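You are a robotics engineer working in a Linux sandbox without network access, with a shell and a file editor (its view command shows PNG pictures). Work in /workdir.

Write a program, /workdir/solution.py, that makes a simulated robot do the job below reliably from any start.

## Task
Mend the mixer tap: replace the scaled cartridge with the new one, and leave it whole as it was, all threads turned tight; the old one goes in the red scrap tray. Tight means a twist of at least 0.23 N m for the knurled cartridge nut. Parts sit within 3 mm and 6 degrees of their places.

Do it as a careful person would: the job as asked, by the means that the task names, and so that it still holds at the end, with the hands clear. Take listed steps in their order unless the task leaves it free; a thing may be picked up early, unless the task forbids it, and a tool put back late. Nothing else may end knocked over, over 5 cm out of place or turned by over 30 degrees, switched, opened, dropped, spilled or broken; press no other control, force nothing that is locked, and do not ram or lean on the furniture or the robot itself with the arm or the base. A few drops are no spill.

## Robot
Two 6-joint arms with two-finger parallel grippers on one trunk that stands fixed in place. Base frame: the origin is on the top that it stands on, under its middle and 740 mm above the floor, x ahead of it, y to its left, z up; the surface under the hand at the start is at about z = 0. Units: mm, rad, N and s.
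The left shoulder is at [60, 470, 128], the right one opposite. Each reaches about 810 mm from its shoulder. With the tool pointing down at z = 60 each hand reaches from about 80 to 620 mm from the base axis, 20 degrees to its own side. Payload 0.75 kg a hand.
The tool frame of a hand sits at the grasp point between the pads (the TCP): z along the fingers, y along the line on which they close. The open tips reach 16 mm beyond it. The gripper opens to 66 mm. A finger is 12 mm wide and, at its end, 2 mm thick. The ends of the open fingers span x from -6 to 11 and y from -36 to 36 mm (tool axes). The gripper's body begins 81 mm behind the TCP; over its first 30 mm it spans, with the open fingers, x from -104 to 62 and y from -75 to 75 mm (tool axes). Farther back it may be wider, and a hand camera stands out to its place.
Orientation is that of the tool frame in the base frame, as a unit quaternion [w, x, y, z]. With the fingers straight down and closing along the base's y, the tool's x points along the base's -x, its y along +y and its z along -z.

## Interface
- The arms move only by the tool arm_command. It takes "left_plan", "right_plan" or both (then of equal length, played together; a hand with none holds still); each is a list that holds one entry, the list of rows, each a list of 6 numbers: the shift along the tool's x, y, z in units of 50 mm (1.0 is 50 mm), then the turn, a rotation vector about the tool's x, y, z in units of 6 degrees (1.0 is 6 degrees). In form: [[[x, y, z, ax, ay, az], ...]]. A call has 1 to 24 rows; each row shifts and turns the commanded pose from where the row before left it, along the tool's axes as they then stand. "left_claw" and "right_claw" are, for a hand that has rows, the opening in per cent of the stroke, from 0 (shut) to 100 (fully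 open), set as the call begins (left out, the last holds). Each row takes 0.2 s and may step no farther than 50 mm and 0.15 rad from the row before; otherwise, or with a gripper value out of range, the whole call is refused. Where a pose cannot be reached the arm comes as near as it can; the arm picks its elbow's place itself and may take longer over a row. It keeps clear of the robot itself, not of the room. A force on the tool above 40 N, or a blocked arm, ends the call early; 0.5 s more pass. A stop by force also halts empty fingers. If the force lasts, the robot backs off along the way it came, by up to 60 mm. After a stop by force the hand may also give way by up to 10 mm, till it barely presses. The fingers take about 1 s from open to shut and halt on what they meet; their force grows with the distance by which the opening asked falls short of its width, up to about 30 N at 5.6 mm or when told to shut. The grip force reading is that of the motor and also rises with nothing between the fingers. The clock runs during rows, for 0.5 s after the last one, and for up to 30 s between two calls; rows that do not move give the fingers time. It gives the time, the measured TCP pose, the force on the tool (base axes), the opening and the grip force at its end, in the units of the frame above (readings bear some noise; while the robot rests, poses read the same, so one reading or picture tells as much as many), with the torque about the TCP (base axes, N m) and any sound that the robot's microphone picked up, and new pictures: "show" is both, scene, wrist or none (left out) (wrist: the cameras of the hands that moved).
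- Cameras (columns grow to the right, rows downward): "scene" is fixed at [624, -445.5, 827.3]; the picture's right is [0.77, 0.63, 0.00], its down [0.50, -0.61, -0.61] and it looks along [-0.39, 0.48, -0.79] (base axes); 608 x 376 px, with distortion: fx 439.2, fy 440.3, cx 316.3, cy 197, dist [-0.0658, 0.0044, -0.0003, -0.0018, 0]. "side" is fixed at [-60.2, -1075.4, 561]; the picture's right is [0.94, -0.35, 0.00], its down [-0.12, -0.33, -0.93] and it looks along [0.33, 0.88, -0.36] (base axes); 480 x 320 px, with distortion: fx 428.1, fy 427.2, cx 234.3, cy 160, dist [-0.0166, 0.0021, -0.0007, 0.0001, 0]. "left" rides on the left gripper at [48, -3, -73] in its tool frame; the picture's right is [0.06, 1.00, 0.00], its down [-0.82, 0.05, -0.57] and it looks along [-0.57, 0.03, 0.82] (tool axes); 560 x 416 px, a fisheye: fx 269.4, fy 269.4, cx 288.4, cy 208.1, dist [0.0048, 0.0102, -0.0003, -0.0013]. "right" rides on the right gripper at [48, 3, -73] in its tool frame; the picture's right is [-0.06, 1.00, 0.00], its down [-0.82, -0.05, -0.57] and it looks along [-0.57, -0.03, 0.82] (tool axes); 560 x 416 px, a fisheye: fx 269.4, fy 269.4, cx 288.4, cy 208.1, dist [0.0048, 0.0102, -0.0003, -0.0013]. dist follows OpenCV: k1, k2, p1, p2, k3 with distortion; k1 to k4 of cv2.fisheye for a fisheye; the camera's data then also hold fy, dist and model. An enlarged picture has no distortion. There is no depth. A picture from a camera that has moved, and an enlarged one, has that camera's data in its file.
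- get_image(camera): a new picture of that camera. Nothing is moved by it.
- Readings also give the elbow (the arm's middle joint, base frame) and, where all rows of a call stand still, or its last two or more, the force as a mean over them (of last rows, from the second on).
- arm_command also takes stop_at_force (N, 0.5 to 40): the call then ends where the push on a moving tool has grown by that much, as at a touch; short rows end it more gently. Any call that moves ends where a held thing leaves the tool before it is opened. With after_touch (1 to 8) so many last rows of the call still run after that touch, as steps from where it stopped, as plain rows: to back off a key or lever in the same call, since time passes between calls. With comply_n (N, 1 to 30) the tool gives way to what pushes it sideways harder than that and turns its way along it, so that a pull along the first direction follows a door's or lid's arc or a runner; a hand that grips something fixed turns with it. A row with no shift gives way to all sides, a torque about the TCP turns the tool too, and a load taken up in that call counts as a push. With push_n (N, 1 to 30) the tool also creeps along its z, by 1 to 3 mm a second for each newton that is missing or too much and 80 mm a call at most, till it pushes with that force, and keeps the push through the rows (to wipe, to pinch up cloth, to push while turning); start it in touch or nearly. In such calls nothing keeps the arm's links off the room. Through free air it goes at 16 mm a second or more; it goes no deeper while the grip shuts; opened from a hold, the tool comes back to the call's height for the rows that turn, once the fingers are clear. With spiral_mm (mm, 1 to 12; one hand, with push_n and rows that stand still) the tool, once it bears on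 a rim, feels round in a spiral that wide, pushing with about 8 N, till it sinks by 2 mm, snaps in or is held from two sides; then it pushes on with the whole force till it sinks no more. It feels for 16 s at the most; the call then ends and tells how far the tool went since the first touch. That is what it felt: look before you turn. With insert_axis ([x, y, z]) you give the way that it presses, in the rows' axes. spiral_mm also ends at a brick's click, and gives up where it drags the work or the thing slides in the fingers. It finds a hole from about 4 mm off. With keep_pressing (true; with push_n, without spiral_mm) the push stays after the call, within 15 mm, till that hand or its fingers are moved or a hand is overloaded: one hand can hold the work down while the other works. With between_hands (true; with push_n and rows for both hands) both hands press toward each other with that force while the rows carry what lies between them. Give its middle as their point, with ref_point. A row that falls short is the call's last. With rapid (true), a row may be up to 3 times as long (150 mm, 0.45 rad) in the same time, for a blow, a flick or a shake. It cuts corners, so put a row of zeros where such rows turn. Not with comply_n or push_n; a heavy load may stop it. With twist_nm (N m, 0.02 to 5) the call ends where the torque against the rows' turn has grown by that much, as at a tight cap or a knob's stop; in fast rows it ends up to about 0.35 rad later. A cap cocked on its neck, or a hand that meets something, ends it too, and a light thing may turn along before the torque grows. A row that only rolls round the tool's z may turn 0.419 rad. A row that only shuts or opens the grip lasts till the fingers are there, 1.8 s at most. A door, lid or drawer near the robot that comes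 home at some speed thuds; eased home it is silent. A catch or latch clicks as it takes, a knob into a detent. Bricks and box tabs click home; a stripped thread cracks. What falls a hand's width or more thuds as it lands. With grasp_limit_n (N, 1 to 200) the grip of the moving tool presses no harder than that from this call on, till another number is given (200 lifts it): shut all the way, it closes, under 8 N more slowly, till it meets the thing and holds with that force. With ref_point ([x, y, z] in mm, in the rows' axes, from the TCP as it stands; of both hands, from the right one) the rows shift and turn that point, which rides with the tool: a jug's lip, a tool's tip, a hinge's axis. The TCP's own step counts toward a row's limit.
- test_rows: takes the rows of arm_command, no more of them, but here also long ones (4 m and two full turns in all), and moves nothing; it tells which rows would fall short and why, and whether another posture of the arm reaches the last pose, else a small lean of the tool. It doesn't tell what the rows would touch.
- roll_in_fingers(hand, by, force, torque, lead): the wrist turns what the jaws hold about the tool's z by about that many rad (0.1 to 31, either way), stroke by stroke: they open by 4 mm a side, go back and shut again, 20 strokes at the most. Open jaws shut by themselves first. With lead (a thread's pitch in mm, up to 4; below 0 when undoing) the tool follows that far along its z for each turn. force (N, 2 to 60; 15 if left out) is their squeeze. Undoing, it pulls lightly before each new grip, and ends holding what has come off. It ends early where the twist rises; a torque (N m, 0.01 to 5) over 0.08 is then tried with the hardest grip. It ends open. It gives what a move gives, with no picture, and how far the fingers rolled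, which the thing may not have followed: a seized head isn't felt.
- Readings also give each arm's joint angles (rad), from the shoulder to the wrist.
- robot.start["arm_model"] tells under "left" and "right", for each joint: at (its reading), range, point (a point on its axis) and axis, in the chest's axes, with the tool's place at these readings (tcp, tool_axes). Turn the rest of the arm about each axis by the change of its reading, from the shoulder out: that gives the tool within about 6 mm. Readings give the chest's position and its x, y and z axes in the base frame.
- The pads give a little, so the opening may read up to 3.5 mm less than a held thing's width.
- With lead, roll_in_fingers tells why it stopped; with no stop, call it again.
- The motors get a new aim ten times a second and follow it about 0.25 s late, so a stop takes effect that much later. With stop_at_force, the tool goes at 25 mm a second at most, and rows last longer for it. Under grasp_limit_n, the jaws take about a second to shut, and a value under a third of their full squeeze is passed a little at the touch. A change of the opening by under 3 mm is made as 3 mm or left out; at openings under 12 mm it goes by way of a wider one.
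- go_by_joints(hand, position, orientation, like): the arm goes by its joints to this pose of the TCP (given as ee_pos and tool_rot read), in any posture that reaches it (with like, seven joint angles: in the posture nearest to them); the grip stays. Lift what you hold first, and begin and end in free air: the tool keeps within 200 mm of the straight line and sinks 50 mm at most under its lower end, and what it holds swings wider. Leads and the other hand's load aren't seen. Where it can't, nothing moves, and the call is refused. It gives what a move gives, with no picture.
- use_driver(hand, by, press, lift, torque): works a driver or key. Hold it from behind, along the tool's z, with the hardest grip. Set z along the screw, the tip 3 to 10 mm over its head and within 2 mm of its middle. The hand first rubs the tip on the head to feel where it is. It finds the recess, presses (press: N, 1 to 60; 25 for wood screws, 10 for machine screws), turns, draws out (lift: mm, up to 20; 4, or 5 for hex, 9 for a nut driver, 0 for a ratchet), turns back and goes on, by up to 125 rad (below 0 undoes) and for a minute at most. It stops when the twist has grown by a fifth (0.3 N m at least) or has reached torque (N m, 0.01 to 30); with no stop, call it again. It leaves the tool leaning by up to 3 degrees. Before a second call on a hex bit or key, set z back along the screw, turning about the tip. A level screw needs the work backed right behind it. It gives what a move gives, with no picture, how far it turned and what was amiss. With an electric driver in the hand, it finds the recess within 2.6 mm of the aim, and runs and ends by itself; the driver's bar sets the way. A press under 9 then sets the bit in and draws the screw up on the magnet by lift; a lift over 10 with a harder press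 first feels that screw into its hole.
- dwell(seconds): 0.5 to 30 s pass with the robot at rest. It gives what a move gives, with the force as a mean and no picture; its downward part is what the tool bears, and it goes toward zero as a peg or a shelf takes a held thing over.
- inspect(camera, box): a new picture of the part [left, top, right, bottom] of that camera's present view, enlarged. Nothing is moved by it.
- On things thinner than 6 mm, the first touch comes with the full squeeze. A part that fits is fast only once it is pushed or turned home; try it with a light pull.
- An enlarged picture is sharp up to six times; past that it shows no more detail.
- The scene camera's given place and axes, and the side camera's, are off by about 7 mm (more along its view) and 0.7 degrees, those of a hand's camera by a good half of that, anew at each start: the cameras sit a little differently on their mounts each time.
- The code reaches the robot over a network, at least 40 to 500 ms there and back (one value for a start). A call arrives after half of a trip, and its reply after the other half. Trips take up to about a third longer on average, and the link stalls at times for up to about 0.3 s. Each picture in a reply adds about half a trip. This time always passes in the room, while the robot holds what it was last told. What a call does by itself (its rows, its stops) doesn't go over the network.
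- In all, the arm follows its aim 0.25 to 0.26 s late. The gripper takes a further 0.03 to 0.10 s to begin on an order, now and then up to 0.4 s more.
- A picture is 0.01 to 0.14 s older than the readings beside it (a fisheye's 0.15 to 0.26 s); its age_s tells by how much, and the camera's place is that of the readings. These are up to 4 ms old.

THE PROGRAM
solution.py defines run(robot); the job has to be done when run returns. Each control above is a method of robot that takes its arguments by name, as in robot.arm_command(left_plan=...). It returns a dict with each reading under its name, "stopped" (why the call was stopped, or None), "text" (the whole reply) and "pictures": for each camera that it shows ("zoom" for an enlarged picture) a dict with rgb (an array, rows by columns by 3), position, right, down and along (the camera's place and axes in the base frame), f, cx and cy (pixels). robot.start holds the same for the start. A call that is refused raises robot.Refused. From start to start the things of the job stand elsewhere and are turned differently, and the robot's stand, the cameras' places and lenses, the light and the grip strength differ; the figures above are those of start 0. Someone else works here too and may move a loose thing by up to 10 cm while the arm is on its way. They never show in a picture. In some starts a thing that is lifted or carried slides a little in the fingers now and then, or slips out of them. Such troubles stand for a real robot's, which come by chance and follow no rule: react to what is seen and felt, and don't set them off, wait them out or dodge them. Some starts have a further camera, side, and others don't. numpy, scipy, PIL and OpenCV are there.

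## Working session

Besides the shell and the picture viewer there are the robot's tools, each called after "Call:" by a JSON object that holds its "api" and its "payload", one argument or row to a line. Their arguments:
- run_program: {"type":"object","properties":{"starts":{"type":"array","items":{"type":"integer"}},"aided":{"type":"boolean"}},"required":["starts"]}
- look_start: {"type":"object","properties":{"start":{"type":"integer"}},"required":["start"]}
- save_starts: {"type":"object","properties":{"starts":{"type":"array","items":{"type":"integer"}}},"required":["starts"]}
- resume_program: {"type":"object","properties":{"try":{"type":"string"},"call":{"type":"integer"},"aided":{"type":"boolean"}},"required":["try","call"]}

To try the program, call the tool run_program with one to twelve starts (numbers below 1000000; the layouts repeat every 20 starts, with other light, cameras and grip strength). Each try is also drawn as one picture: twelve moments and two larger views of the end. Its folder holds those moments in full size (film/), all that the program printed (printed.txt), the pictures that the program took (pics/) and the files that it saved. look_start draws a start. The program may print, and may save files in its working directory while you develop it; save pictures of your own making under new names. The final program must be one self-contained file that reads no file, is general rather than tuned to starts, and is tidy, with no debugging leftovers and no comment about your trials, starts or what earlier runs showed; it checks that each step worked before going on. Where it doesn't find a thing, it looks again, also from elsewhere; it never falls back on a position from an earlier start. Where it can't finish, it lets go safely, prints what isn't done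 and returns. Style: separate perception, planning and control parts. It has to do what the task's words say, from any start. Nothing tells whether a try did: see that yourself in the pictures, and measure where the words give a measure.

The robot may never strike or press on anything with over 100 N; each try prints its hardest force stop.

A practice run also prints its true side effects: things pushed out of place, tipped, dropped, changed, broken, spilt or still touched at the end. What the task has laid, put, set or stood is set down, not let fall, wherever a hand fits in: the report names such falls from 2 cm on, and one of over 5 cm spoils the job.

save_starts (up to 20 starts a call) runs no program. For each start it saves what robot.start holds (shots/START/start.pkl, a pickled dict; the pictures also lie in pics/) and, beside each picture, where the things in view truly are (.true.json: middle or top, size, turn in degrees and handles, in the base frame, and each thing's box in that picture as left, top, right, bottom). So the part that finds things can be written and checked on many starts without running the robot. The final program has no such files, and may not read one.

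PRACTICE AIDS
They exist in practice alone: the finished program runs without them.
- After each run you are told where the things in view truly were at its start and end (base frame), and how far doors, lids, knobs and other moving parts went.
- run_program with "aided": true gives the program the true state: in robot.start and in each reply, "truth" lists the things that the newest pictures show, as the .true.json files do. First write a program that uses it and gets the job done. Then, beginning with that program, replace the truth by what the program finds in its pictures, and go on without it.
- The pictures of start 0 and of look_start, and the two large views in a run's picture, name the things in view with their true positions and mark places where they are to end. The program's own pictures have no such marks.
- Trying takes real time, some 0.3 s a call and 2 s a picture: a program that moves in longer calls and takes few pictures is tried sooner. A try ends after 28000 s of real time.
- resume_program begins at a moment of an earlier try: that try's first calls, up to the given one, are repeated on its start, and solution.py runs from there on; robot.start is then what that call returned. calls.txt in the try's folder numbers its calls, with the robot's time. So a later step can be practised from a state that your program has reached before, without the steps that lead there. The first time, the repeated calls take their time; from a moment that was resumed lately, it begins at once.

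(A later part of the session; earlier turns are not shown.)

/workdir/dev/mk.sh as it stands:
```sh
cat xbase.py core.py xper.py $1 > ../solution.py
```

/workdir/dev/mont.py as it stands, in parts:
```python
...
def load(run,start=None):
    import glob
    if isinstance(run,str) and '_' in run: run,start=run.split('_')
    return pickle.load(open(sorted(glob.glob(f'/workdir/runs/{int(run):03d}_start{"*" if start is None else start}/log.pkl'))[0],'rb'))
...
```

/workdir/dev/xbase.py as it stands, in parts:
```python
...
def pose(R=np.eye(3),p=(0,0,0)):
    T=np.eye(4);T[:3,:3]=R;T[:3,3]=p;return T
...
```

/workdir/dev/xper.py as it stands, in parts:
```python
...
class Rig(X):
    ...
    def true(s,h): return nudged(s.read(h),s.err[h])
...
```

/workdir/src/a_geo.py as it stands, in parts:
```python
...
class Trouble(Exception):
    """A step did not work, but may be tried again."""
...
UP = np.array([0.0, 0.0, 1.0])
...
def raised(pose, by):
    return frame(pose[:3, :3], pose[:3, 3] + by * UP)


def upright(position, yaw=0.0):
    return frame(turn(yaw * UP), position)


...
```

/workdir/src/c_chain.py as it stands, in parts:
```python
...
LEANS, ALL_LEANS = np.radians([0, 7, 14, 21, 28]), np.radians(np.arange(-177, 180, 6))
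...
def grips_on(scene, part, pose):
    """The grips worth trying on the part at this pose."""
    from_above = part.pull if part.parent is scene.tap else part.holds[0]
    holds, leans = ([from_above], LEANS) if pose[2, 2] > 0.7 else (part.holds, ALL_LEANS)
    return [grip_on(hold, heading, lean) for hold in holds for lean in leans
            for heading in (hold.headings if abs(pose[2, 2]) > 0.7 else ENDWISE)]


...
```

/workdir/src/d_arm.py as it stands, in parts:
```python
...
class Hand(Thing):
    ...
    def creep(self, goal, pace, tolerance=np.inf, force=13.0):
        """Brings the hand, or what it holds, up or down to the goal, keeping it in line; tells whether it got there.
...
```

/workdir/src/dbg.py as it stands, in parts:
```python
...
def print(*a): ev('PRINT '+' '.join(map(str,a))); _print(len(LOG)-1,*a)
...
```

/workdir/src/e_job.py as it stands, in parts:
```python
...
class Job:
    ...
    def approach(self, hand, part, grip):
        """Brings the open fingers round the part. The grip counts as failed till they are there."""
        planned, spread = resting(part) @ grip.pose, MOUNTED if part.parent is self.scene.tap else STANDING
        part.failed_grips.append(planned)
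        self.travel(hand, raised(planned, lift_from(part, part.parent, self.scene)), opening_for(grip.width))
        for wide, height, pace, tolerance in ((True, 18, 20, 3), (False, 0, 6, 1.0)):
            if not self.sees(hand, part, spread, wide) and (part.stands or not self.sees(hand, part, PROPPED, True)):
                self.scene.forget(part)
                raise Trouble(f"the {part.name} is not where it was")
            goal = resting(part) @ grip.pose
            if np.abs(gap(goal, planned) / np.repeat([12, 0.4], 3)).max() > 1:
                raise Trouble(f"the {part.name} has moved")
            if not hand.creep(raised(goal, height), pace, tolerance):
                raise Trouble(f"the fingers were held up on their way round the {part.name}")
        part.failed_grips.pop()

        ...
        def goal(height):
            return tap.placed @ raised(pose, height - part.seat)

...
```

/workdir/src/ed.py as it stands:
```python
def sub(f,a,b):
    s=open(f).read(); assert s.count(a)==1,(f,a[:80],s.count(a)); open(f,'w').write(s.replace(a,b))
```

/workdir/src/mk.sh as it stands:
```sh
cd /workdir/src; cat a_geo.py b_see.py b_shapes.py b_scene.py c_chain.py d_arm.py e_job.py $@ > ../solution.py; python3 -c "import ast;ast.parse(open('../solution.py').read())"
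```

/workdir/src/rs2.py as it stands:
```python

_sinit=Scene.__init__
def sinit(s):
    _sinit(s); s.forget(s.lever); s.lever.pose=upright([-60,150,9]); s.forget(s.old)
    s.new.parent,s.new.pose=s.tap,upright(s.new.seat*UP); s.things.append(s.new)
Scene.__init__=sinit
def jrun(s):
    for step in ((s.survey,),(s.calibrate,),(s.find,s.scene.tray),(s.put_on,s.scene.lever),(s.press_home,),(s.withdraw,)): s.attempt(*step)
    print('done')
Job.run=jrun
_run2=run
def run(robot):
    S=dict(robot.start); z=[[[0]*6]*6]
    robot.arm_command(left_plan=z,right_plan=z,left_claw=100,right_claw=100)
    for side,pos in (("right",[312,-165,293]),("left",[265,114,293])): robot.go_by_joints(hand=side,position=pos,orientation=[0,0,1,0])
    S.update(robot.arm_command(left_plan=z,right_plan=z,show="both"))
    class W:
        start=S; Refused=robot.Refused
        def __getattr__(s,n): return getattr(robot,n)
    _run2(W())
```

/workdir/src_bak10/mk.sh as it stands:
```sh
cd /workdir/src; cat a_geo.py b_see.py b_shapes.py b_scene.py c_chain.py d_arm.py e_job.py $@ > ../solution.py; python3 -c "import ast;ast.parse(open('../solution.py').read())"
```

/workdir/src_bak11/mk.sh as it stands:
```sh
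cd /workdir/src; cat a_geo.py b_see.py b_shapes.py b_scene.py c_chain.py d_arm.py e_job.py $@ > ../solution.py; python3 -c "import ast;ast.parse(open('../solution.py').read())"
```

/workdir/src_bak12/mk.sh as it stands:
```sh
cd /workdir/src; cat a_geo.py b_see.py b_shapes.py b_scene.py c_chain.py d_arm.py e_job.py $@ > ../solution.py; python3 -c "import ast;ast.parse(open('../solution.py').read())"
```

```bash
cd /workdir; ls shots | head -50 | tr '\n' ' '; python3 - <<'E'
import json,glob
for s in sorted(glob.glob('shots/*'),key=lambda s:int(s.split('/')[1]))[:24]:
    T={}
    for f in glob.glob(s+'/**/*.true.json',recursive=True):
        d=json.load(open(f))
        d=d if isinstance(d,list) else d.get('things',d)
        for t in d: T[t['name']]=t
    l,b=T.get('tap leaflet'),T.get('grey work board')
    if l and b: print(s,{k:v for k,v in l.items() if k not in('name','box')},{k:v for k,v in b.items() if k not in('name','box')})
E
cat src/t_lib.py; cat src/sh.py; grep -n "" runs/080_start256/calls.txt | sed -n '150,215p' | awk '{printf "%s %s %s; ", $1,$2,$4}'
```

```text
0 1 10 1000 1001 1002 1003 1004 1005 1006 1007 1008 1009 1010 1011 1012 1013 1014 1015 1016 1017 1018 1019 1020 1021 1022 1023 1024 1025 1026 1027 1028 1029 1030 1031 1032 1033 1034 1035 1036 1037 1038 1039 1040 1041 1042 1043 1044 1045 1046 shots/0 {'centre': [639.0, -6.0, 133.0], 'size': [420.0, 193.0, 265.0], 'yaw': -90.0, 'tilt': 0, 'foot_top_z': [0.0, 265.0]} {'centre': [360.0, -20.0, 11.0], 'size': [660.0, 280.0, 22.0], 'yaw': -90.0, 'tilt': 0, 'foot_top_z': [0.0, 22.0]}
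shots/1 {'centre': [579.0, -10.0, 133.0], 'size': [420.0, 193.0, 265.0], 'yaw': -90.0, 'tilt': 0, 'foot_top_z': [0.0, 265.0]} {'centre': [310.0, 30.0, 11.0], 'size': [660.0, 280.0, 22.0], 'yaw': -90.0, 'tilt': 0, 'foot_top_z': [0.0, 22.0]}
shots/2 {'centre': [612.0, -2.0, 133.0], 'size': [420.0, 193.0, 265.0], 'yaw': -90.0, 'tilt': 0, 'foot_top_z': [0.0, 265.0]} {'centre': [360.0, -20.0, 11.0], 'size': [660.0, 280.0, 22.0], 'yaw': -90.0, 'tilt': 0, 'foot_top_z': [0.0, 22.0]}
shots/3 {'centre': [523.0, -12.0, 133.0], 'size': [420.0, 193.0, 265.0], 'yaw': -89.0, 'tilt': 0, 'foot_top_z': [0.0, 265.0]} {'centre': [260.0, 30.0, 11.0], 'size': [660.0, 280.0, 22.0], 'yaw': -90.0, 'tilt': 0, 'foot_top_z': [0.0, 22.0]}
shots/4 {'centre': [515.0, -146.0, 133.0], 'size': [420.0, 193.0, 265.0], 'yaw': -91.0, 'tilt': 0, 'foot_top_z': [0.0, 265.0]} {'centre': [260.0, -20.0, 11.0], 'size': [660.0, 280.0, 22.0], 'yaw': -90.0, 'tilt': 0, 'foot_top_z': [0.0, 22.0]}
shots/5 {'centre': [574.0, -16.0, 133.0], 'size': [420.0, 193.0, 265.0], 'yaw': -87.0, 'tilt': 0, 'foot_top_z': [0.0, 265.0]} {'centre': [310.0, 30.0, 11.0], 'size': [660.0, 280.0, 22.0], 'yaw': -90.0, 'tilt': 0, 'foot_top_z': [0.0, 22.0]}
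shots/6 {'centre': [587.0, -52.0, 133.0], 'size': [420.0, 193.0, 265.0], 'yaw': -87.0, 'tilt': 0, 'foot_top_z': [0.0, 265.0]} {'centre': [310.0, 30.0, 11.0], 'size': [660.0, 280.0, 22.0], 'yaw': -90.0, 'tilt': 0, 'foot_top_z': [0.0, 22.0]}
shots/7 {'centre': [574.0, 52.0, 133.0], 'size': [420.0, 193.0, 265.0], 'yaw': -93.0, 'tilt': 0, 'foot_top_z': [0.0, 265.0]} {'centre': [310.0, 30.0, 11.0], 'size': [660.0, 280.0, 22.0], 'yaw': -90.0, 'tilt': 0, 'foot_top_z': [0.0, 22.0]}
shots/8 {'centre': [646.0, 16.0, 133.0], 'size': [420.0, 193.0, 265.0], 'yaw': -89.0, 'tilt': 0, 'foot_top_z': [0.0, 265.0]} {'centre': [360.0, 30.0, 11.0], 'size': [660.0, 280.0, 22.0], 'yaw': -90.0, 'tilt': 0, 'foot_top_z': [0.0, 22.0]}
shots/9 {'centre': [626.0, 43.0, 133.0], 'size': [420.0, 193.0, 265.0], 'yaw': -94.0, 'tilt': 0, 'foot_top_z': [0.0, 265.0]} {'centre': [360.0, 30.0, 11.0], 'size': [660.0, 280.0, 22.0], 'yaw': -90.0, 'tilt': 0, 'foot_top_z': [0.0, 22.0]}
shots/10 {'centre': [583.0, -63.0, 133.0], 'size': [420.0, 193.0, 265.0], 'yaw': -90.0, 'tilt': 0, 'foot_top_z': [0.0, 265.0]} {'centre': [310.0, -20.0, 11.0], 'size': [660.0, 280.0, 22.0], 'yaw': -90.0, 'tilt': 0, 'foot_top_z': [0.0, 22.0]}
shots/11 {'centre': [487.0, -27.0, 133.0], 'size': [420.0, 193.0, 265.0], 'yaw': -87.0, 'tilt': 0, 'foot_top_z': [0.0, 265.0]} {'centre': [210.0, -20.0, 11.0], 'size': [660.0, 280.0, 22.0], 'yaw': -90.0, 'tilt': 0, 'foot_top_z': [0.0, 22.0]}
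shots/12 {'centre': [578.0, 24.0, 133.0], 'size': [420.0, 193.0, 265.0], 'yaw': -89.0, 'tilt': 0, 'foot_top_z': [0.0, 265.0]} {'centre': [310.0, 30.0, 11.0], 'size': [660.0, 280.0, 22.0], 'yaw': -90.0, 'tilt': 0, 'foot_top_z': [0.0, 22.0]}
shots/13 {'centre': [581.0, 38.0, 133.0], 'size': [420.0, 193.0, 265.0], 'yaw': -90.0, 'tilt': 0, 'foot_top_z': [0.0, 265.0]} {'centre': [310.0, 30.0, 11.0], 'size': [660.0, 280.0, 22.0], 'yaw': -90.0, 'tilt': 0, 'foot_top_z': [0.0, 22.0]}
shots/14 {'centre': [481.0, 21.0, 133.0], 'size': [420.0, 193.0, 265.0], 'yaw': -91.0, 'tilt': 0, 'foot_top_z': [0.0, 265.0]} {'centre': [210.0, -20.0, 11.0], 'size': [660.0, 280.0, 22.0], 'yaw': -90.0, 'tilt': 0, 'foot_top_z': [0.0, 22.0]}
shots/15 {'centre': [585.0, 49.0, 133.0], 'size': [420.0, 193.0, 265.0], 'yaw': -92.0, 'tilt': 0, 'foot_top_z': [0.0, 265.0]} {'centre': [310.0, 30.0, 11.0], 'size': [660.0, 280.0, 22.0], 'yaw': -90.0, 'tilt': 0, 'foot_top_z': [0.0, 22.0]}
shots/16 {'centre': [591.0, 32.0, 133.0], 'size': [420.0, 193.0, 265.0], 'yaw': -90.0, 'tilt': 0, 'foot_top_z': [0.0, 265.0]} {'centre': [310.0, 30.0, 11.0], 'size': [660.0, 280.0, 22.0], 'yaw': -90.0, 'tilt': 0, 'foot_top_z': [0.0, 22.0]}
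shots/17 {'centre': [598.0, 111.0, 133.0], 'size': [420.0, 193.0, 265.0], 'yaw': -91.0, 'tilt': 0, 'foot_top_z': [0.0, 265.0]} {'centre': [310.0, 80.0, 11.0], 'size': [660.0, 280.0, 22.0], 'yaw': -90.0, 'tilt': 0, 'foot_top_z': [0.0, 22.0]}
shots/18 {'centre': [483.0, -51.0, 133.0], 'size': [420.0, 193.0, 265.0], 'yaw': -90.0, 'tilt': 0, 'foot_top_z': [0.0, 265.0]} {'centre': [210.0, -20.0, 11.0], 'size': [660.0, 280.0, 22.0], 'yaw': -90.0, 'tilt': 0, 'foot_top_z': [0.0, 22.0]}
shots/19 {'centre': [633.0, -36.0, 133.0], 'size': [420.0, 193.0, 265.0], 'yaw': -91.0, 'tilt': 0, 'foot_top_z': [0.0, 265.0]} {'centre': [360.0, -20.0, 11.0], 'size': [660.0, 280.0, 22.0], 'yaw': -90.0, 'tilt': 0, 'foot_top_z': [0.0, 22.0]}
shots/20 {'centre': [639.0, -6.0, 133.0], 'size': [420.0, 193.0, 265.0], 'yaw': -90.0, 'tilt': 0, 'foot_top_z': [0.0, 265.0]} {'centre': [360.0, -20.0, 11.0], 'size': [660.0, 280.0, 22.0], 'yaw': -90.0, 'tilt': 0, 'foot_top_z': [0.0, 22.0]}
shots/21 {'centre': [579.0, -10.0, 133.0], 'size': [420.0, 193.0, 265.0], 'yaw': -90.0, 'tilt': 0, 'foot_top_z': [0.0, 265.0]} {'centre': [310.0, 30.0, 11.0], 'size': [660.0, 280.0, 22.0], 'yaw': -90.0, 'tilt': 0, 'foot_top_z': [0.0, 22.0]}
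shots/22 {'centre': [612.0, -2.0, 133.0], 'size': [420.0, 193.0, 265.0], 'yaw': -90.0, 'tilt': 0, 'foot_top_z': [0.0, 265.0]} {'centre': [360.0, -20.0, 11.0], 'size': [660.0, 280.0, 22.0], 'yaw': -90.0, 'tilt': 0, 'foot_top_z': [0.0, 22.0]}
shots/23 {'centre': [523.0, -12.0, 133.0], 'size': [420.0, 193.0, 265.0], 'yaw': -89.0, 'tilt': 0, 'foot_top_z': [0.0, 265.0]} {'centre': [260.0, 30.0, 11.0], 'size': [660.0, 280.0, 22.0], 'yaw': -90.0, 'tilt': 0, 'foot_top_z': [0.0, 22.0]}
import sys,pickle,json,time,glob; sys.path.insert(0,'../dev')
exec(''.join(open('/workdir/src/'+f).read() for f in('a_geo.py','b_see.py','b_shapes.py','b_scene.py','c_chain.py','d_arm.py','e_job.py')))
from mont import mont
np.set_printoptions(precision=2,suppress=True,linewidth=200)
def overlay(pic,camera,targets,things,scale=1,gamma=.8,view=None):
    v=view or View(pic); im=cv2.resize(np.clip(255*(pic['rgb']/255)**gamma,0,255).astype(np.uint8),None,fx=scale,fy=scale,interpolation=cv2.INTER_CUBIC)
    for t in targets:
        for e,_ in visible_edges(t,camera,things):
            uv=v.project(carry(inverse(camera.placed)@t.placed,e[:,0]))
            for u in uv[v.shows(uv)]: cv2.circle(im,tuple(np.round(((u+.5)*scale-.5)*8).astype(int).tolist()),9,(0,255,0),-1,cv2.LINE_AA,3)
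    return im
def start(s):
    S=pickle.load(open(f'../shots/{s}/start.pkl','rb')); T={}
    for c in S['pictures']:
        for t in json.load(open(f'../shots/{s}/pics/000_{c}.true.json'))['things']: T[t['name']]=t
    return S,T
def rpose(r,h): w,x,y,z=r[h+'_tool_rot']; return frame(Rotation.from_quat([x,y,z,w]).as_matrix(),r[h+'_ee_pos'])
class Run:
    def __init__(s,name):
        a,b=(name.split('_')+['*'])[:2]; s.dir=sorted(glob.glob(f'/workdir/runs/{int(a):03d}_start{b}'))[0]
        s.LOG,s.EV=pickle.load(open(s.dir+'/log.pkl','rb'))
    def pic(s,i):
        c,p=list(s.LOG[i][2]['pictures'].items())[0]; return s.LOG[i][1].get('camera',c),dict(p,rgb=cv2.imdecode(p['rgb'],1))
    def state(s,i,after=True):
        """scene + camera as known after (or before) the work on picture i"""
        if after:
            j=i
            while j+1<len(s.LOG) and s.LOG[j+1][0]=='inspect' and s.LOG[j][0]=='get_image': j+=1
            E=[e for e in s.EV if e[0]==j and e[1].strip().startswith(('measure','locate'))]; S=E[-1][2] if E else s.LOG[i][3]
        else: S=s.LOG[i][3]
        sc=Scene(); N={t.name:t for t in vars(sc).values() if isinstance(t,Thing)}; cams={}
        for h in('left','right'):
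            H=N[h+' hand']=Thing(h+' hand',Shape(),S[h+' hand'][0]); H.opening=S[h+' hand'][2]; cams[h]=Thing('camera',Shape(),S[h+' hand'][1],H)
        sc.things=[N[n] for n in S if not n.endswith('hand')]
        for t in sc.things: t.pose,t.parent=S[t.name][0],N.get(S[t.name][1])
        sc.N=N
        return sc,cams[s.LOG[i][1]['camera']]
    def view(s,i,cam):
        v=View(s.pic(i)[1])
        for o in finger_outlines(cam.parent.opening): v.cover(carry(inverse(cam.pose),loop(o,3)[None,:,0]),0.012)
        return v
    def show(s,i,w=600,raw=False):
        sc,cam=s.state(i); p=s.pic(i)[1]
        return overlay(p,cam,[] if raw else sc.things,sc.things,w/p['rgb'].shape[1],view=s.view(i,cam))
    def truth(s,i):
        return {t['name']:t for t in s.LOG[i][2].get('truth',[])}
def job_at(R,i):
    """a Job with the scene and the hands as they were before call i"""
    class Rb: Refused=RuntimeError
    rb=Rb(); st=dict(R.LOG[0][2]); st['pictures']={c:dict(p,rgb=cv2.imdecode(p['rgb'],1)) for c,p in st['pictures'].items()}; rb.start=st
    S=R.LOG[i][3]; r=next(l[2] for l in R.LOG[i-1::-1] if 'left_ee_pos' in l[2]); J=Job(rb); sc=J.scene
    o=next(l for l in open(R.dir+'/trace.txt') if 'locate' in l); base=None
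    ee=np.array(st['left_ee_pos'])+st['right_ee_pos']; S0=next(l[3] for l in R.LOG if l[3] and 'left hand' in l[3]); d=(ee-S0['left hand'][0][:3,3]-S0['right hand'][0][:3,3])/2
    base=inverse(upright([220+50*round((d[0]-220)/50),-20+50*round((d[1]+20)/50),0]))
    N={t.name:t for t in vars(sc).values() if isinstance(t,Thing)}
    for h in('left','right'):
        H=N[h+' hand']=Hand(rb,h,base,st); H.read(r); H.pose=S[h+' hand'][0]; H.learn(False); H.camera.pose=S[h+' hand'][1]; J.hands.append(H)
    sc.things=[N[n] for n in S if not n.endswith('hand')]
    for t in sc.things: t.pose,t.parent=S[t.name][0],N.get(S[t.name][1])
    return J
from t_lib import *
# usage: sh.py cols width run:i,i,ir run:i ...
cols=int(sys.argv[1]); w=int(sys.argv[2]); ims=[]; L=[]
for a in sys.argv[3:]:
    n,I=a.split(':'); R=Run(n); I=I.split(',')
    if I==['z']: I=[str(i) for i,l in enumerate(R.LOG) if l[0]=='inspect']
    ims+=[R.show(int(i.strip('r')),w,'r' in i) for i in I]; L+=[n+':'+i for i in I]
mont(ims,cols,w,labels=L)
150:150 267.1 arm_command; 151:151 268.5 arm_command; 152:152 273.6 arm_command; 153:153 274.7 arm_command; 154:154 278.2 arm_command; 155:155 279.3 dwell; 156:156 279.4 get_image; 157:157 279.5 inspect; 158:158 280.7 arm_command; 159:159 281.7 arm_command; 160:160 282.9 arm_command; 161:161 287.8 arm_command; 162:162 289.0 arm_command; 163:163 292.3 arm_command; 164:164 293.5 dwell; 165:165 293.5 get_image; 166:166 293.6 inspect; 167:167 294.9 arm_command; 168:168 295.9 arm_command; 169:169 297.0 arm_command; 170:170 297.9 arm_command; 171:171 298.9 arm_command; 172:172 299.9 arm_command; 173:173 300.9 arm_command; 174:174 302.6 arm_command; 175:175 307.6 arm_command; 176:176 308.7 arm_command; 177:177 312.1 arm_command; 178:178 313.2 dwell; 179:179 313.3 get_image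; 180:180 313.4 inspect; 181:181 314.8 arm_command; 182:182 315.8 arm_command; 183:183 316.7 arm_command; 184:184 317.7 arm_command; 185:185 319.0 arm_command; 186:186 324.0 arm_command; 187:187 325.4 arm_command; 188:188 327.4 arm_command; 189:189 328.6 arm_command; 190:190 329.6 arm_command; 191:191 332.7 arm_command; 192:192 333.8 dwell; 193:193 333.9 get_image; 194:194 334.0 inspect; 195:195 336.1 arm_command; 196:196 337.2 arm_command; 197:197 338.4 dwell; 198:198 338.4 inspect; 199:199 339.8 arm_command; 200:200 340.7 arm_command; 201:201 341.7 arm_command; 202:202 342.6 arm_command; 203:203 344.0 arm_command; 204:204 344.9 arm_command; 205:205 345.9 arm_command; 206:206 346.9 arm_command; 207:207 347.8 arm_command; 208:208 348.8 arm_command; 209:209 349.8 arm_command; 210:210 350.7 arm_command; 211:211 351.7 arm_command; 212:212 352.6 arm_command; 213:213 355.7 arm_command; 214:214 357.1 arm_command; 215:215 358.2 dwell; 
```

```bash
cd /workdir/src; cat ed.py; python3 - <<'E'
from ed import sub
sub('c_chain.py','''    from_above = part.pull if part.parent is scene.tap else part.holds[0]
    holds, leans = ([from_above], LEANS) if pose[2, 2] > 0.7 else (part.holds, ALL_LEANS)
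''','''    first, *others = part.holds
    if pose[2, 2] < -0.7:  # upside down, a part is held nearer to its foot, so that the fingertips stay off the board
        first = first._replace(pose=upright(min(first.pose[2, 3], part.height - 13.5) * UP))
    from_above = part.pull if part.parent is scene.tap else first
    holds, leans = ([from_above], LEANS) if pose[2, 2] > 0.7 else ([first, *others], ALL_LEANS)
''')
sub('e_job.py','''            if not hand.creep(raised(goal, height), pace, tolerance):
                raise Trouble(f"the fingers were held up on their way round the {part.name}")
''','''            arrived = hand.creep(raised(goal, height), pace, tolerance)
            on_board = not part.stands and hand.pose[2, 3] < goal[2, 3] + 3.5  # a fallen part is held with the tips low
            if not (arrived or on_board):
                raise Trouble(f"the fingers were held up on their way round the {part.name}")
''')
E
awk 'length>120{print FILENAME": "FNR}' [a-e]_*.py; diff -r ../src_bak12 . | grep -v "^Only" | head -40; cat t54.py | head -40
```

```text
def sub(f,a,b):
    s=open(f).read(); assert s.count(a)==1,(f,a[:80],s.count(a)); open(f,'w').write(s.replace(a,b))
diff -r ../src_bak12/c_chain.py ./c_chain.py
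102,103c102,106
<     from_above = part.pull if part.parent is scene.tap else part.holds[0]
<     holds, leans = ([from_above], LEANS) if pose[2, 2] > 0.7 else (part.holds, ALL_LEANS)
---
>     first, *others = part.holds
>     if pose[2, 2] < -0.7:  # upside down, a part is held nearer to its foot, so that the fingertips stay off the board
>         first = first._replace(pose=upright(min(first.pose[2, 3], part.height - 13.5) * UP))
>     from_above = part.pull if part.parent is scene.tap else first
>     holds, leans = ([from_above], LEANS) if pose[2, 2] > 0.7 else ([first, *others], ALL_LEANS)
diff -r ../src_bak12/e_job.py ./e_job.py
172c172,174
<             if not hand.creep(raised(goal, height), pace, tolerance):
---
>             arrived = hand.creep(raised(goal, height), pace, tolerance)
>             on_board = not part.stands and hand.pose[2, 3] < goal[2, 3] + 3.5  # a fallen part is held with the tips low
>             if not (arrived or on_board):
from t_lib import *
import os
# a logged run with the same layout (start mod 20 == 14)
d=[x for x in sorted(glob.glob('/workdir/runs/0[5-7]*_start*/log.pkl')) if int(x.split('start')[1].split('/')[0])%20==14][-1]
R=Run(d.split('/')[-2].replace('_start','_')); print(R.dir)
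def mast(h,P): x,y,z=carry(inverse(h.base),P).T; return np.hypot(x+.3*z,y).min()-45
for kind,x,y in eval(sys.argv[1]):
    J=job_at(R,len(R.LOG)-8); sc=J.scene; part=getattr(sc,kind); sc.forget(part)
    B=J.hands[0].base; p=carry(B,[x,y,0])
    part.pose=upright([p[0],p[1],BOARD_TOP])@(part.inverted if kind=='nut' else part.lying)[0]; sc.things.append(part)
    for h in J.hands:
        g=h.over(sc.tap.pose[:3,3],200,0.2) if h.side=='left' else pointing_down([h.chain.points[0][0]+330,h.chain.points[0][1]+40,240])
        h.joints=h.chain.solve(g)[0]; h.pose=h.chain.forward(h.joints)[0]; h.opening=66; h.parked=h.side!='left'
    t0=time.time(); places=plan_stand_up(sc,J.hands,part,70); plan=plan_grip(sc,J.hands,part,resting(part),places)
    if plan is None: print('nogrip'); continue
    hand,grip=plan; planned=resting(part)@grip.pose; holder,pose=plan_place(sc,hand,part,grip,places)[1]; T=holder.placed@pose@grip.pose
    print(kind,x,y,hand.side,'z',planned[:3,2],'mast %.0f'%mast(hand,carry(planned,hand_points(60))),'to',carry(inverse(B),pose[:3,3]),'tilt %.0f'%np.degrees(tilt_of(pose)),'mast %.0f'%mast(hand,carry(T,hand_points(60))),'%.0fs'%(time.time()-t0),flush=True)
```

```bash
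cd /workdir/src; sed -e "s/(part.inverted if kind=='nut' else part.lying)\[0\]/part.inverted[0]/" -e "s/^    print(kind,x,y,hand.side,/    print(kind,x,y,hand.side,'tips %.1f'%(carry(planned,hand_points(60))[:,2].min()-9),/" t54.py > t63.py; timeout 560 python3 t63.py "[(k,x,y) for k in ('nut','cover','lever') for x,y in ((230,130),(170,-130),(290,200))]"; sh mk.sh dbg.py rs2.py
```

```text
/workdir/runs/078_start234
nut 230 130 left tips 4.9 z [ 0.63 -0.   -0.78] mast 57 to [107. 180.  29.] tilt 90 mast 60 18s
nut 170 -130 right tips 5.2 z [-0.    0.36 -0.93] mast 126 to [120. 180.  35.] tilt 180 mast 43 17s
nut 290 200 left tips 4.9 z [ 0.63 -0.   -0.78] mast 147 to [107. 180.  29.] tilt 90 mast 60 19s
cover 230 130 left tips 4.9 z [ 0.63 -0.   -0.78] mast 57 to [103.15 180.    33.  ] tilt 90 mast 61 17s
cover 170 -130 right tips 5.2 z [-0.    0.36 -0.93] mast 126 to [120.  180.   42.7] tilt 180 mast 43 17s
cover 290 200 left tips 4.9 z [ 0.63 -0.   -0.78] mast 147 to [103.15 180.    33.  ] tilt 90 mast 61 18s
lever 230 130 left tips 0.9 z [ 0.63 -0.   -0.78] mast 13 to [180.   180.    25.38] tilt 55 mast 67 4s
lever 170 -130 left tips 4.9 z [ 0.53 -0.13 -0.84] mast 16 to [180. 200.  31.] tilt 180 mast 219 49s
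lever 290 200 left tips 0.9 z [ 0.63 -0.   -0.78] mast 103 to [180.   180.    25.38] tilt 55 mast 67 4s
```

Call:
{"api": "resume_program", "payload": {
  "try": "082_start273",
  "call": 462
}}

```text
start 273: the program ran to its end; ended at 1200 s after 175 calls; force stops 0; side effects: none; picture: runs/084_start273/film.png
truly, at the start (base frame, mm): new cartridge middle [410.0, 56.0, 38.0], turned 136.0 degrees; cartridge cover middle [320.0, 30.0, 124.0], turned -90.0 degrees; mixer lever middle [291.0, 30.0, 156.0], turned -90.0 degrees; mixer scrap top [255.0, -175.0, 13.0], turned -90.0 degrees; basin mixer tap middle [292.0, 30.0, 63.0], turned -90.0 degrees; red scrap tray middle [255.0, -175.0, 20.0], turned -90.0 degrees; grey work board middle [310.0, 30.0, 11.0], turned -90.0 degrees; tap leaflet middle [581.0, 38.0, 133.0], turned -90.0 degrees
truly, at the end (base frame, mm): new cartridge middle [320.0, 32.0, 130.0], turned 0.0 degrees; cartridge cover middle [320.0, 32.0, 124.0], turned -88.0 degrees; mixer lever middle [291.0, 31.0, 156.0], turned -89.0 degrees; scaled cartridge middle [254.0, -176.0, 42.0], turned -120.0 degrees; mixer scrap top [255.0, -174.0, 13.0], turned -90.0 degrees; red scrap tray middle [255.0, -174.0, 20.0], turned -90.0 degrees; basin mixer tap middle [292.0, 31.0, 63.0], turned -90.0 degrees
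171 done
calls 172 pics 36 clock 1199.7 real 584 cpu 98
```

```bash
cd /workdir; grep -E "creep|PRINT|approach" runs/084_start273/trace.txt | cut -c1-170 | head -24; cd src; sh mk.sh; cd ..; cp solution.py final_v13.py; cp -r src src_bak13; md5sum solution.py; python3 -m pyflakes solution.py 2>&1 | head; grep -nE "open\(|pickle|truth" solution.py | head
```

```text
37       approach(left hand,lever,w39 z[ 0.3 -0.   1. ])
43         creep [-93.7  88.3  50. ] True: 1.1/36/1.0 0.3/19/0.5 1.1/1/0.2
49         creep [-93.4  88.8  32. ] True: 1.4/18/0.3 0.6/12/0.4 1.0/6/0.8 1.1/-1/0.2 1.0/-1/0.3
52       creep [-93.8  89.2  86. ] True: 0.1/-55/0.0 3.6/-28/0.6 2.6/0/0.6
58     creep [-40. 200.  45.] True: 4.3/45/1.0 0.9/19/0.7 0.3/-1/0.5
61     creep [-40.  200.   30.5] True: 0.3/14/0.5 0.8/8/0.3 0.9/2/0.5 1.6/0/0.5
64     creep [-40.5 200.8  47.3] True: 0.0/-18/0.0 2.3/-8/0.6 1.4/-0/0.3
65     creep [-41.8 201.2  84. ] True: 0.0/-37/0.0 2.8/-1/0.6
67       approach(left hand,lever,w18 z[0.6 0.  0.8])
75         creep [-113.8  200.    41.6] True: 3.9/37/0.6 0.8/15/1.0 0.9/1/0.4
80         creep [-113.9  199.4   23.6] True: 0.2/19/0.4 0.9/13/0.4 0.5/7/0.3 0.6/1/0.3
83       creep [-39.9 200.8  86. ] True: 1.7/-55/0.0 3.4/-27/0.9 3.7/-1/0.4
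91     creep [-40.  200.   39.4] True: 14.1/33/13.0 4.8/10/1.8 0.8/1/1.3
94     creep [-40.  200.   24.9] True: 0.8/15/1.3 0.6/9/1.5 1.2/3/0.2 0.3/1/0.3
97     creep [-73.6 180.  108. ] True: 0.0/-18/0.0 0.4/-10/0.5 0.7/-1/1.2
98     creep [-72.9 180.  144.4] True: 0.0/-37/0.0 1.9/-0/0.8
105     approach(left hand,lever,w39 z[ 0.1 -0.1 -1. ])
111       creep [-34.4 201.7  49.8] True: 0.6/36/0.6 0.6/17/0.5 0.9/1/0.6
116       creep [-34.5 201.5  31.8] True: 0.9/18/0.6 0.7/13/0.6 0.6/7/0.8 0.6/1/0.4
119     creep [-36.4 201.5  64. ] True: 0.0/-55/0.0 3.0/-25/0.4 2.2/0/0.5
126     creep [  0.9   0.9 169. ] True: 1.2/14/0.6 1.6/9/0.1 0.3/1/1.7
133     creep [  0.9   0.9 162. ] True: 0.2/7/2.6 0.5/2/0.4 0.2/2/0.2 0.9/-1/0.2 0.9/-1/0.4 0.6/0/0.2
139     creep [  0.9   0.9 146.5] True: 0.6/16/0.2 2.1/15/0.5 0.9/12/0.3 0.8/10/0.3 0.6/6/0.2 0.5/3/0.2 0.1/1/0.2
142   creep [  2.6  -0.5 187.4] True: 0.0/-18/0.0 0.9/-12/1.1 1.4/-0/1.0
82e6db74bfa1fce5e5b55b758c515622  solution.py
python3.13: No module named pyflakes
```

Call:
{"api": "run_program", "payload": {
  "starts": [277,278,279,280,281,282,283,284,285,286,287,288]
}}

```text
start 277: the program ran to its end; ended at 969 s after 533 calls; force stops 0; side effects: none; picture: runs/085_start277/film.png
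truly, at the start (base frame, mm): new cartridge middle [338.0, 257.0, 38.0], turned 165.0 degrees; cartridge cover middle [320.0, 80.0, 124.0], turned -90.0 degrees; mixer lever middle [291.0, 80.0, 156.0], turned -90.0 degrees; mixer scrap top [255.0, -125.0, 13.0], turned -90.0 degrees; basin mixer tap middle [292.0, 80.0, 63.0], turned -90.0 degrees; red scrap tray middle [255.0, -125.0, 20.0], turned -90.0 degrees; grey work board middle [310.0, 80.0, 11.0], turned -90.0 degrees; tap leaflet middle [598.0, 111.0, 133.0], turned -91.0 degrees
truly, at the end (base frame, mm): new cartridge middle [320.0, 80.0, 130.0], turned 90.0 degrees; cartridge cover middle [320.0, 80.0, 124.0], turned -89.0 degrees; mixer lever middle [291.0, 80.0, 156.0], turned -89.0 degrees; scaled cartridge middle [254.0, -124.0, 42.0], turned -149.0 degrees; mixer scrap top [255.0, -125.0, 13.0], turned -90.0 degrees; basin mixer tap middle [291.0, 81.0, 63.0], turned -90.0 degrees; tap leaflet middle [598.0, 111.0, 133.0], turned -91.0 degrees; red scrap tray middle [255.0, -125.0, 20.0], turned -90.0 degrees; grey work board middle [310.0, 80.0, 11.0], turned -90.0 degrees
Trouble: the lever is not where it was
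The tap is mended.

start 278: the program ran to its end; ended at 1691 s after 772 calls; force stops 1, the hardest at 40 N; side effects: none; picture: runs/085_start278/film.png
truly, at the start (base frame, mm): new cartridge middle [171.0, 96.0, 38.0], turned 135.0 degrees; cartridge cover middle [220.0, -20.0, 124.0], turned -90.0 degrees; mixer lever middle [191.0, -20.0, 156.0], turned -90.0 degrees; mixer scrap top [155.0, -225.0, 13.0], turned -90.0 degrees; basin mixer tap middle [192.0, -20.0, 63.0], turned -90.0 degrees; tap leaflet middle [483.0, -51.0, 133.0], turned -90.0 degrees; grey work board middle [210.0, -20.0, 11.0], turned -90.0 degrees; red scrap tray middle [155.0, -225.0, 20.0], turned -90.0 degrees
truly, at the end (base frame, mm): new cartridge middle [220.0, -21.0, 130.0], turned 90.0 degrees; cartridge cover middle [220.0, -21.0, 124.0], turned -91.0 degrees; knurled cartridge nut middle [220.0, -21.0, 121.0], turned 81.0 degrees; mixer lever middle [152.0, 145.0, 20.0], turned -87.0 degrees; scaled cartridge middle [155.0, -226.0, 42.0], turned 89.0 degrees; mixer scrap top [155.0, -226.0, 13.0], turned -90.0 degrees; red scrap tray middle [155.0, -226.0, 20.0], turned -90.0 degrees; tap leaflet middle [483.0, -51.0, 133.0], turned -90.0 degrees
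Trouble: the lever is not where it was
Trouble: the lever is not where it was
Trouble: the new cartridge is not where it was put
Trouble: the lever has shifted in the fingers
Trouble: the lever is not where it was
Trouble: the lever is not where it was
Trouble: the lever is not where it was
Trouble: the lever is not where it was
Trouble: the lever has shifted in the fingers
Trouble: the lever has shifted in the fingers
Trouble: the lever has shifted in the fingers
Giving up: too many tries. Not done: putting the lever on, pressing the lever home

start 279: the program ran to its end; ended at 1155 s after 610 calls; force stops 1, the hardest at 40 N; side effects: none; picture: runs/085_start279/film.png
truly, at the start (base frame, mm): new cartridge middle [372.0, 190.0, 38.0], turned 88.0 degrees; cartridge cover middle [370.0, -20.0, 124.0], turned -90.0 degrees; mixer lever middle [341.0, -20.0, 156.0], turned -90.0 degrees; mixer scrap top [305.0, -225.0, 13.0], turned -90.0 degrees; red scrap tray middle [305.0, -225.0, 20.0], turned -90.0 degrees; basin mixer tap middle [342.0, -20.0, 63.0], turned -90.0 degrees; grey work board middle [360.0, -20.0, 11.0], turned -90.0 degrees; tap leaflet middle [633.0, -36.0, 133.0], turned -91.0 degrees
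truly, at the end (base frame, mm): new cartridge middle [371.0, -21.0, 130.0], turned 179.0 degrees; cartridge cover middle [371.0, -21.0, 124.0], turned -88.0 degrees; knurled cartridge nut middle [370.0, -21.0, 121.0], turned 121.0 degrees; mixer lever middle [283.0, -98.0, 20.0], turned -133.0 degrees; scaled cartridge middle [304.0, -227.0, 42.0], turned 150.0 degrees; mixer scrap top [305.0, -227.0, 13.0], turned -90.0 degrees; red scrap tray middle [305.0, -227.0, 20.0], turned -90.0 degrees
Trouble: the lever slipped out of the fingers
Trouble: the fingers were held up on their way round the lever
Trouble: the fingers were held up on their way round the lever
Trouble: the fingers were held up on their way round the lever
Trouble: the fingers were held up on their way round the lever
Trouble: the fingers were held up on their way round the lever
Trouble: the fingers were held up on their way round the lever
Trouble: no hand can take the lever from where it is
Trouble: no hand can take the lever from where it is
Giving up: too many tries. Not done: putting the lever on, pressing the lever home

start 280: the program ran to its end; ended at 1042 s after 606 calls; force stops 1, the hardest at 40 N; side effects: none; picture: runs/085_start280/film.png
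truly, at the start (base frame, mm): new cartridge middle [387.0, 181.0, 38.0], turned 24.0 degrees; cartridge cover middle [370.0, -20.0, 124.0], turned -90.0 degrees; mixer lever middle [341.0, -20.0, 156.0], turned -90.0 degrees; mixer scrap top [305.0, -225.0, 13.0], turned -90.0 degrees; basin mixer tap middle [342.0, -20.0, 63.0], turned -90.0 degrees; red scrap tray middle [305.0, -225.0, 20.0], turned -90.0 degrees; grey work board middle [360.0, -20.0, 11.0], turned -90.0 degrees; tap leaflet middle [639.0, -6.0, 133.0], turned -90.0 degrees
truly, at the end (base frame, mm): new cartridge middle [370.0, -21.0, 130.0], turned -2.0 degrees; cartridge cover middle [370.0, -20.0, 124.0], turned -94.0 degrees; knurled cartridge nut middle [370.0, -21.0, 121.0], turned 165.0 degrees; mixer lever middle [341.0, -20.0, 156.0], turned -92.0 degrees; scaled cartridge middle [305.0, -225.0, 42.0], turned -119.0 degrees; mixer scrap top [305.0, -225.0, 13.0], turned -90.0 degrees; red scrap tray middle [305.0, -225.0, 20.0], turned -90.0 degrees
Trouble: the lever is not where it was put
Trouble: the lever does not sit in its place
The tap is mended.

start 281: the program ran to its end; ended at 887 s after 598 calls; force stops 0; side effects: none; picture: runs/085_start281/film.png
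truly, at the start (base frame, mm): new cartridge middle [359.0, 194.0, 38.0], turned -32.0 degrees; cartridge cover middle [320.0, 30.0, 124.0], turned -90.0 degrees; mixer lever middle [291.0, 30.0, 156.0], turned -90.0 degrees; mixer scrap top [255.0, -175.0, 13.0], turned -90.0 degrees; basin mixer tap middle [292.0, 30.0, 63.0], turned -90.0 degrees; red scrap tray middle [255.0, -175.0, 20.0], turned -90.0 degrees; grey work board middle [310.0, 30.0, 11.0], turned -90.0 degrees; tap leaflet middle [579.0, -10.0, 133.0], turned -90.0 degrees
truly, at the end (base frame, mm): cartridge cover middle [320.0, 32.0, 124.0], turned -88.0 degrees; mixer lever middle [291.0, 31.0, 156.0], turned -90.0 degrees; scaled cartridge middle [252.0, -175.0, 42.0], turned -150.0 degrees; mixer scrap top [255.0, -174.0, 13.0], turned -90.0 degrees; red scrap tray middle [255.0, -174.0, 20.0], turned -90.0 degrees
Trouble: the new cartridge does not sit in its place
The tap is mended.

start 282: the program ran to its end; ended at 882 s after 545 calls; force stops 0; side effects: none; picture: runs/085_start282/film.png
truly, at the start (base frame, mm): new cartridge middle [357.0, 95.0, 38.0], turned -152.0 degrees; cartridge cover middle [370.0, -20.0, 124.0], turned -90.0 degrees; mixer lever middle [341.0, -20.0, 156.0], turned -90.0 degrees; mixer scrap top [305.0, -225.0, 13.0], turned -90.0 degrees; basin mixer tap middle [342.0, -20.0, 63.0], turned -90.0 degrees; red scrap tray middle [305.0, -225.0, 20.0], turned -90.0 degrees; grey work board middle [360.0, -20.0, 11.0], turned -90.0 degrees; tap leaflet middle [612.0, -2.0, 133.0], turned -90.0 degrees
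truly, at the end (base frame, mm): new cartridge middle [370.0, -21.0, 130.0], turned -91.0 degrees; cartridge cover middle [370.0, -20.0, 124.0], turned -91.0 degrees; knurled cartridge nut middle [370.0, -21.0, 121.0], turned 77.0 degrees; mixer lever middle [341.0, -20.0, 156.0], turned -92.0 degrees; scaled cartridge middle [303.0, -225.0, 42.0], turned 150.0 degrees; mixer scrap top [305.0, -225.0, 13.0], turned -90.0 degrees; red scrap tray middle [305.0, -225.0, 20.0], turned -90.0 degrees; basin mixer tap middle [342.0, -20.0, 63.0], turned -91.0 degrees
Trouble: the new cartridge has moved
The tap is mended.

start 283: the program ran to its end; ended at 916 s after 563 calls; force stops 0; side effects: none; picture: runs/085_start283/film.png
truly, at the start (base frame, mm): new cartridge middle [301.0, 169.0, 38.0], turned 121.0 degrees; cartridge cover middle [270.0, 30.0, 124.0], turned -90.0 degrees; mixer lever middle [241.0, 30.0, 156.0], turned -90.0 degrees; mixer scrap top [205.0, -175.0, 13.0], turned -90.0 degrees; basin mixer tap middle [242.0, 30.0, 63.0], turned -90.0 degrees; red scrap tray middle [205.0, -175.0, 20.0], turned -90.0 degrees; grey work board middle [260.0, 30.0, 11.0], turned -90.0 degrees; tap leaflet middle [523.0, -12.0, 133.0], turned -89.0 degrees
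truly, at the end (base frame, mm): new cartridge middle [274.0, 34.0, 130.0], turned 93.0 degrees; cartridge cover middle [273.0, 35.0, 124.0], turned -86.0 degrees; mixer lever middle [245.0, 32.0, 156.0], turned -85.0 degrees; scaled cartridge middle [203.0, -174.0, 42.0], turned -151.0 degrees; mixer scrap top [205.0, -174.0, 13.0], turned -90.0 degrees; red scrap tray middle [205.0, -174.0, 20.0], turned -90.0 degrees
The tap is mended.

start 284: the program ran to its end; ended at 1026 s after 559 calls; force stops 0; side effects: none; picture: runs/085_start284/film.png
truly, at the start (base frame, mm): new cartridge middle [268.0, 127.0, 38.0], turned -179.0 degrees; cartridge cover middle [270.0, -20.0, 124.0], turned -90.0 degrees; mixer lever middle [241.0, -20.0, 156.0], turned -90.0 degrees; mixer scrap top [205.0, -225.0, 13.0], turned -90.0 degrees; basin mixer tap middle [242.0, -20.0, 63.0], turned -90.0 degrees; red scrap tray middle [205.0, -225.0, 20.0], turned -90.0 degrees; grey work board middle [260.0, -20.0, 11.0], turned -90.0 degrees; tap leaflet middle [515.0, -146.0, 133.0], turned -91.0 degrees
truly, at the end (base frame, mm): new cartridge middle [270.0, -21.0, 130.0], turned -180.0 degrees; cartridge cover middle [270.0, -21.0, 124.0], turned -92.0 degrees; knurled cartridge nut middle [270.0, -21.0, 121.0], turned 144.0 degrees; mixer lever middle [241.0, -20.0, 156.0], turned -91.0 degrees; scaled cartridge middle [207.0, -226.0, 42.0], turned -120.0 degrees; mixer scrap top [205.0, -225.0, 13.0], turned -90.0 degrees; red scrap tray middle [205.0, -225.0, 20.0], turned -90.0 degrees; tap leaflet middle [515.0, -146.0, 133.0], turned -91.0 degrees
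The tap is mended.

start 285: the program ran to its end; ended at 846 s after 554 calls; force stops 1, the hardest at 40 N; side effects: none; picture: runs/085_start285/film.png
truly, at the start (base frame, mm): new cartridge middle [262.0, 220.0, 38.0], turned -61.0 degrees; cartridge cover middle [320.0, 30.0, 124.0], turned -90.0 degrees; mixer lever middle [291.0, 30.0, 156.0], turned -90.0 degrees; mixer scrap top [255.0, -175.0, 13.0], turned -90.0 degrees; basin mixer tap middle [292.0, 30.0, 63.0], turned -90.0 degrees; red scrap tray middle [255.0, -175.0, 20.0], turned -90.0 degrees; grey work board middle [310.0, 30.0, 11.0], turned -90.0 degrees; tap leaflet middle [574.0, -16.0, 133.0], turned -87.0 degrees
truly, at the end (base frame, mm): new cartridge middle [326.0, 31.0, 130.0], turned -91.0 degrees; cartridge cover middle [325.0, 31.0, 124.0], turned -94.0 degrees; mixer lever middle [296.0, 31.0, 156.0], turned -91.0 degrees; scaled cartridge middle [258.0, -175.0, 42.0], turned -122.0 degrees; mixer scrap top [255.0, -175.0, 13.0], turned -90.0 degrees; red scrap tray middle [255.0, -175.0, 20.0], turned -90.0 degrees
The tap is mended.

start 286: the program ran to its end; ended at 1151 s after 612 calls; force stops 1, the hardest at 40 N; side effects: none; picture: runs/085_start286/film.png
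truly, at the start (base frame, mm): new cartridge middle [312.0, 222.0, 38.0], turned 139.0 degrees; cartridge cover middle [320.0, 30.0, 124.0], turned -90.0 degrees; mixer lever middle [291.0, 30.0, 156.0], turned -90.0 degrees; mixer scrap top [255.0, -175.0, 13.0], turned -90.0 degrees; basin mixer tap middle [292.0, 30.0, 63.0], turned -90.0 degrees; red scrap tray middle [255.0, -175.0, 20.0], turned -90.0 degrees; grey work board middle [310.0, 30.0, 11.0], turned -90.0 degrees; tap leaflet middle [587.0, -52.0, 133.0], turned -87.0 degrees
truly, at the end (base frame, mm): new cartridge middle [321.0, 31.0, 130.0], turned 179.0 degrees; cartridge cover middle [321.0, 31.0, 124.0], turned -90.0 degrees; mixer lever middle [292.0, 31.0, 156.0], turned -91.0 degrees; scaled cartridge middle [254.0, -176.0, 42.0], turned -119.0 degrees; mixer scrap top [255.0, -175.0, 13.0], turned -90.0 degrees; red scrap tray middle [255.0, -175.0, 20.0], turned -90.0 degrees
Trouble: the lever does not sit in its place
Trouble: the lever does not come free
The tap is mended.

start 287: the program ran to its end; ended at 857 s after 535 calls; force stops 0; side effects: none; picture: runs/085_start287/film.png
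truly, at the start (base frame, mm): new cartridge middle [414.0, 66.0, 38.0], turned -7.0 degrees; cartridge cover middle [320.0, 30.0, 124.0], turned -90.0 degrees; mixer lever middle [291.0, 30.0, 156.0], turned -90.0 degrees; mixer scrap top [255.0, -175.0, 13.0], turned -90.0 degrees; basin mixer tap middle [292.0, 30.0, 63.0], turned -90.0 degrees; red scrap tray middle [255.0, -175.0, 20.0], turned -90.0 degrees; grey work board middle [310.0, 30.0, 11.0], turned -90.0 degrees; tap leaflet middle [574.0, 52.0, 133.0], turned -93.0 degrees
truly, at the end (base frame, mm): cartridge cover middle [319.0, 31.0, 124.0], turned -89.0 degrees; mixer lever middle [291.0, 31.0, 156.0], turned -90.0 degrees; scaled cartridge middle [254.0, -176.0, 42.0], turned -90.0 degrees; mixer scrap top [255.0, -174.0, 13.0], turned -90.0 degrees; red scrap tray middle [255.0, -174.0, 20.0], turned -90.0 degrees; tap leaflet middle [574.0, 52.0, 133.0], turned -93.0 degrees; basin mixer tap middle [291.0, 31.0, 63.0], turned -90.0 degrees
The tap is mended.

start 288: the program ran to its end; ended at 1129 s after 563 calls; force stops 0; side effects: none; picture: runs/085_start288/film.png
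truly, at the start (base frame, mm): new cartridge middle [403.0, 228.0, 38.0], turned 4.0 degrees; cartridge cover middle [370.0, 30.0, 124.0], turned -90.0 degrees; mixer lever middle [341.0, 30.0, 156.0], turned -90.0 degrees; mixer scrap top [305.0, -175.0, 13.0], turned -90.0 degrees; basin mixer tap middle [342.0, 30.0, 63.0], turned -90.0 degrees; red scrap tray middle [305.0, -175.0, 20.0], turned -90.0 degrees; grey work board middle [360.0, 30.0, 11.0], turned -90.0 degrees; tap leaflet middle [646.0, 16.0, 133.0], turned -89.0 degrees
truly, at the end (base frame, mm): new cartridge middle [370.0, 31.0, 130.0], turned 0.0 degrees; cartridge cover middle [369.0, 30.0, 124.0], turned -83.0 degrees; mixer lever middle [341.0, 30.0, 156.0], turned -89.0 degrees; scaled cartridge middle [303.0, -173.0, 42.0], turned -150.0 degrees; mixer scrap top [305.0, -175.0, 13.0], turned -90.0 degrees; red scrap tray middle [305.0, -175.0, 20.0], turned -90.0 degrees; basin mixer tap middle [341.0, 31.0, 63.0], turned -90.0 degrees
The tap is mended.
```

```bash
cd /workdir; md5sum solution.py final_v13.py; for s in 278 279; do ls runs/085_start$s/pics | wc -l; done; ls runs/085_start278/pics | tail -5; cat src/rep.py | head -60
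```

```text
82e6db74bfa1fce5e5b55b758c515622  solution.py
82e6db74bfa1fce5e5b55b758c515622  final_v13.py
374
242
808_zoom.png
810_left.json
810_left.png
811_zoom.json
811_zoom.png
from t_lib import *
# compact report of runs: rep.py 31 [starts]
for d in sorted(glob.glob(f'/workdir/runs/{int(sys.argv[1]):03d}_start*'),key=lambda d:int(d.split('start')[1])):
    s=d.split('start')[1]
    if sys.argv[2:] and s not in sys.argv[2:]: continue
    L=open(d+'/trace.txt').read().split('\n'); print('==',s)
    tw=[l.split('Tz')[1].split()[0] for l in L if 'roll(-0.025' in l]
    for l in L:
        t=' '.join(l.split())
        if 'PRINT' in t or 'press(' in t or 'follow_tap' in t or ('!!' in t and 'heard: snap' not in t and 'heard: pop' not in t and 'torque grew' not in t): print('  ',t[:150])
    low=[(l.split()[0],l.split('measure ')[1].split('[')[0]) for l in L if 'measure ' in l and 0.4<float(l.split('[')[0].split()[-1])<0.58]
    print('   twists',' '.join(tw),'| bear',[l.split('bear(')[1].split(')')[0] for l in L if 'bear(-' in l][-1:],'| low',' '.join(a+':'+b.strip() for a,b in low))
```

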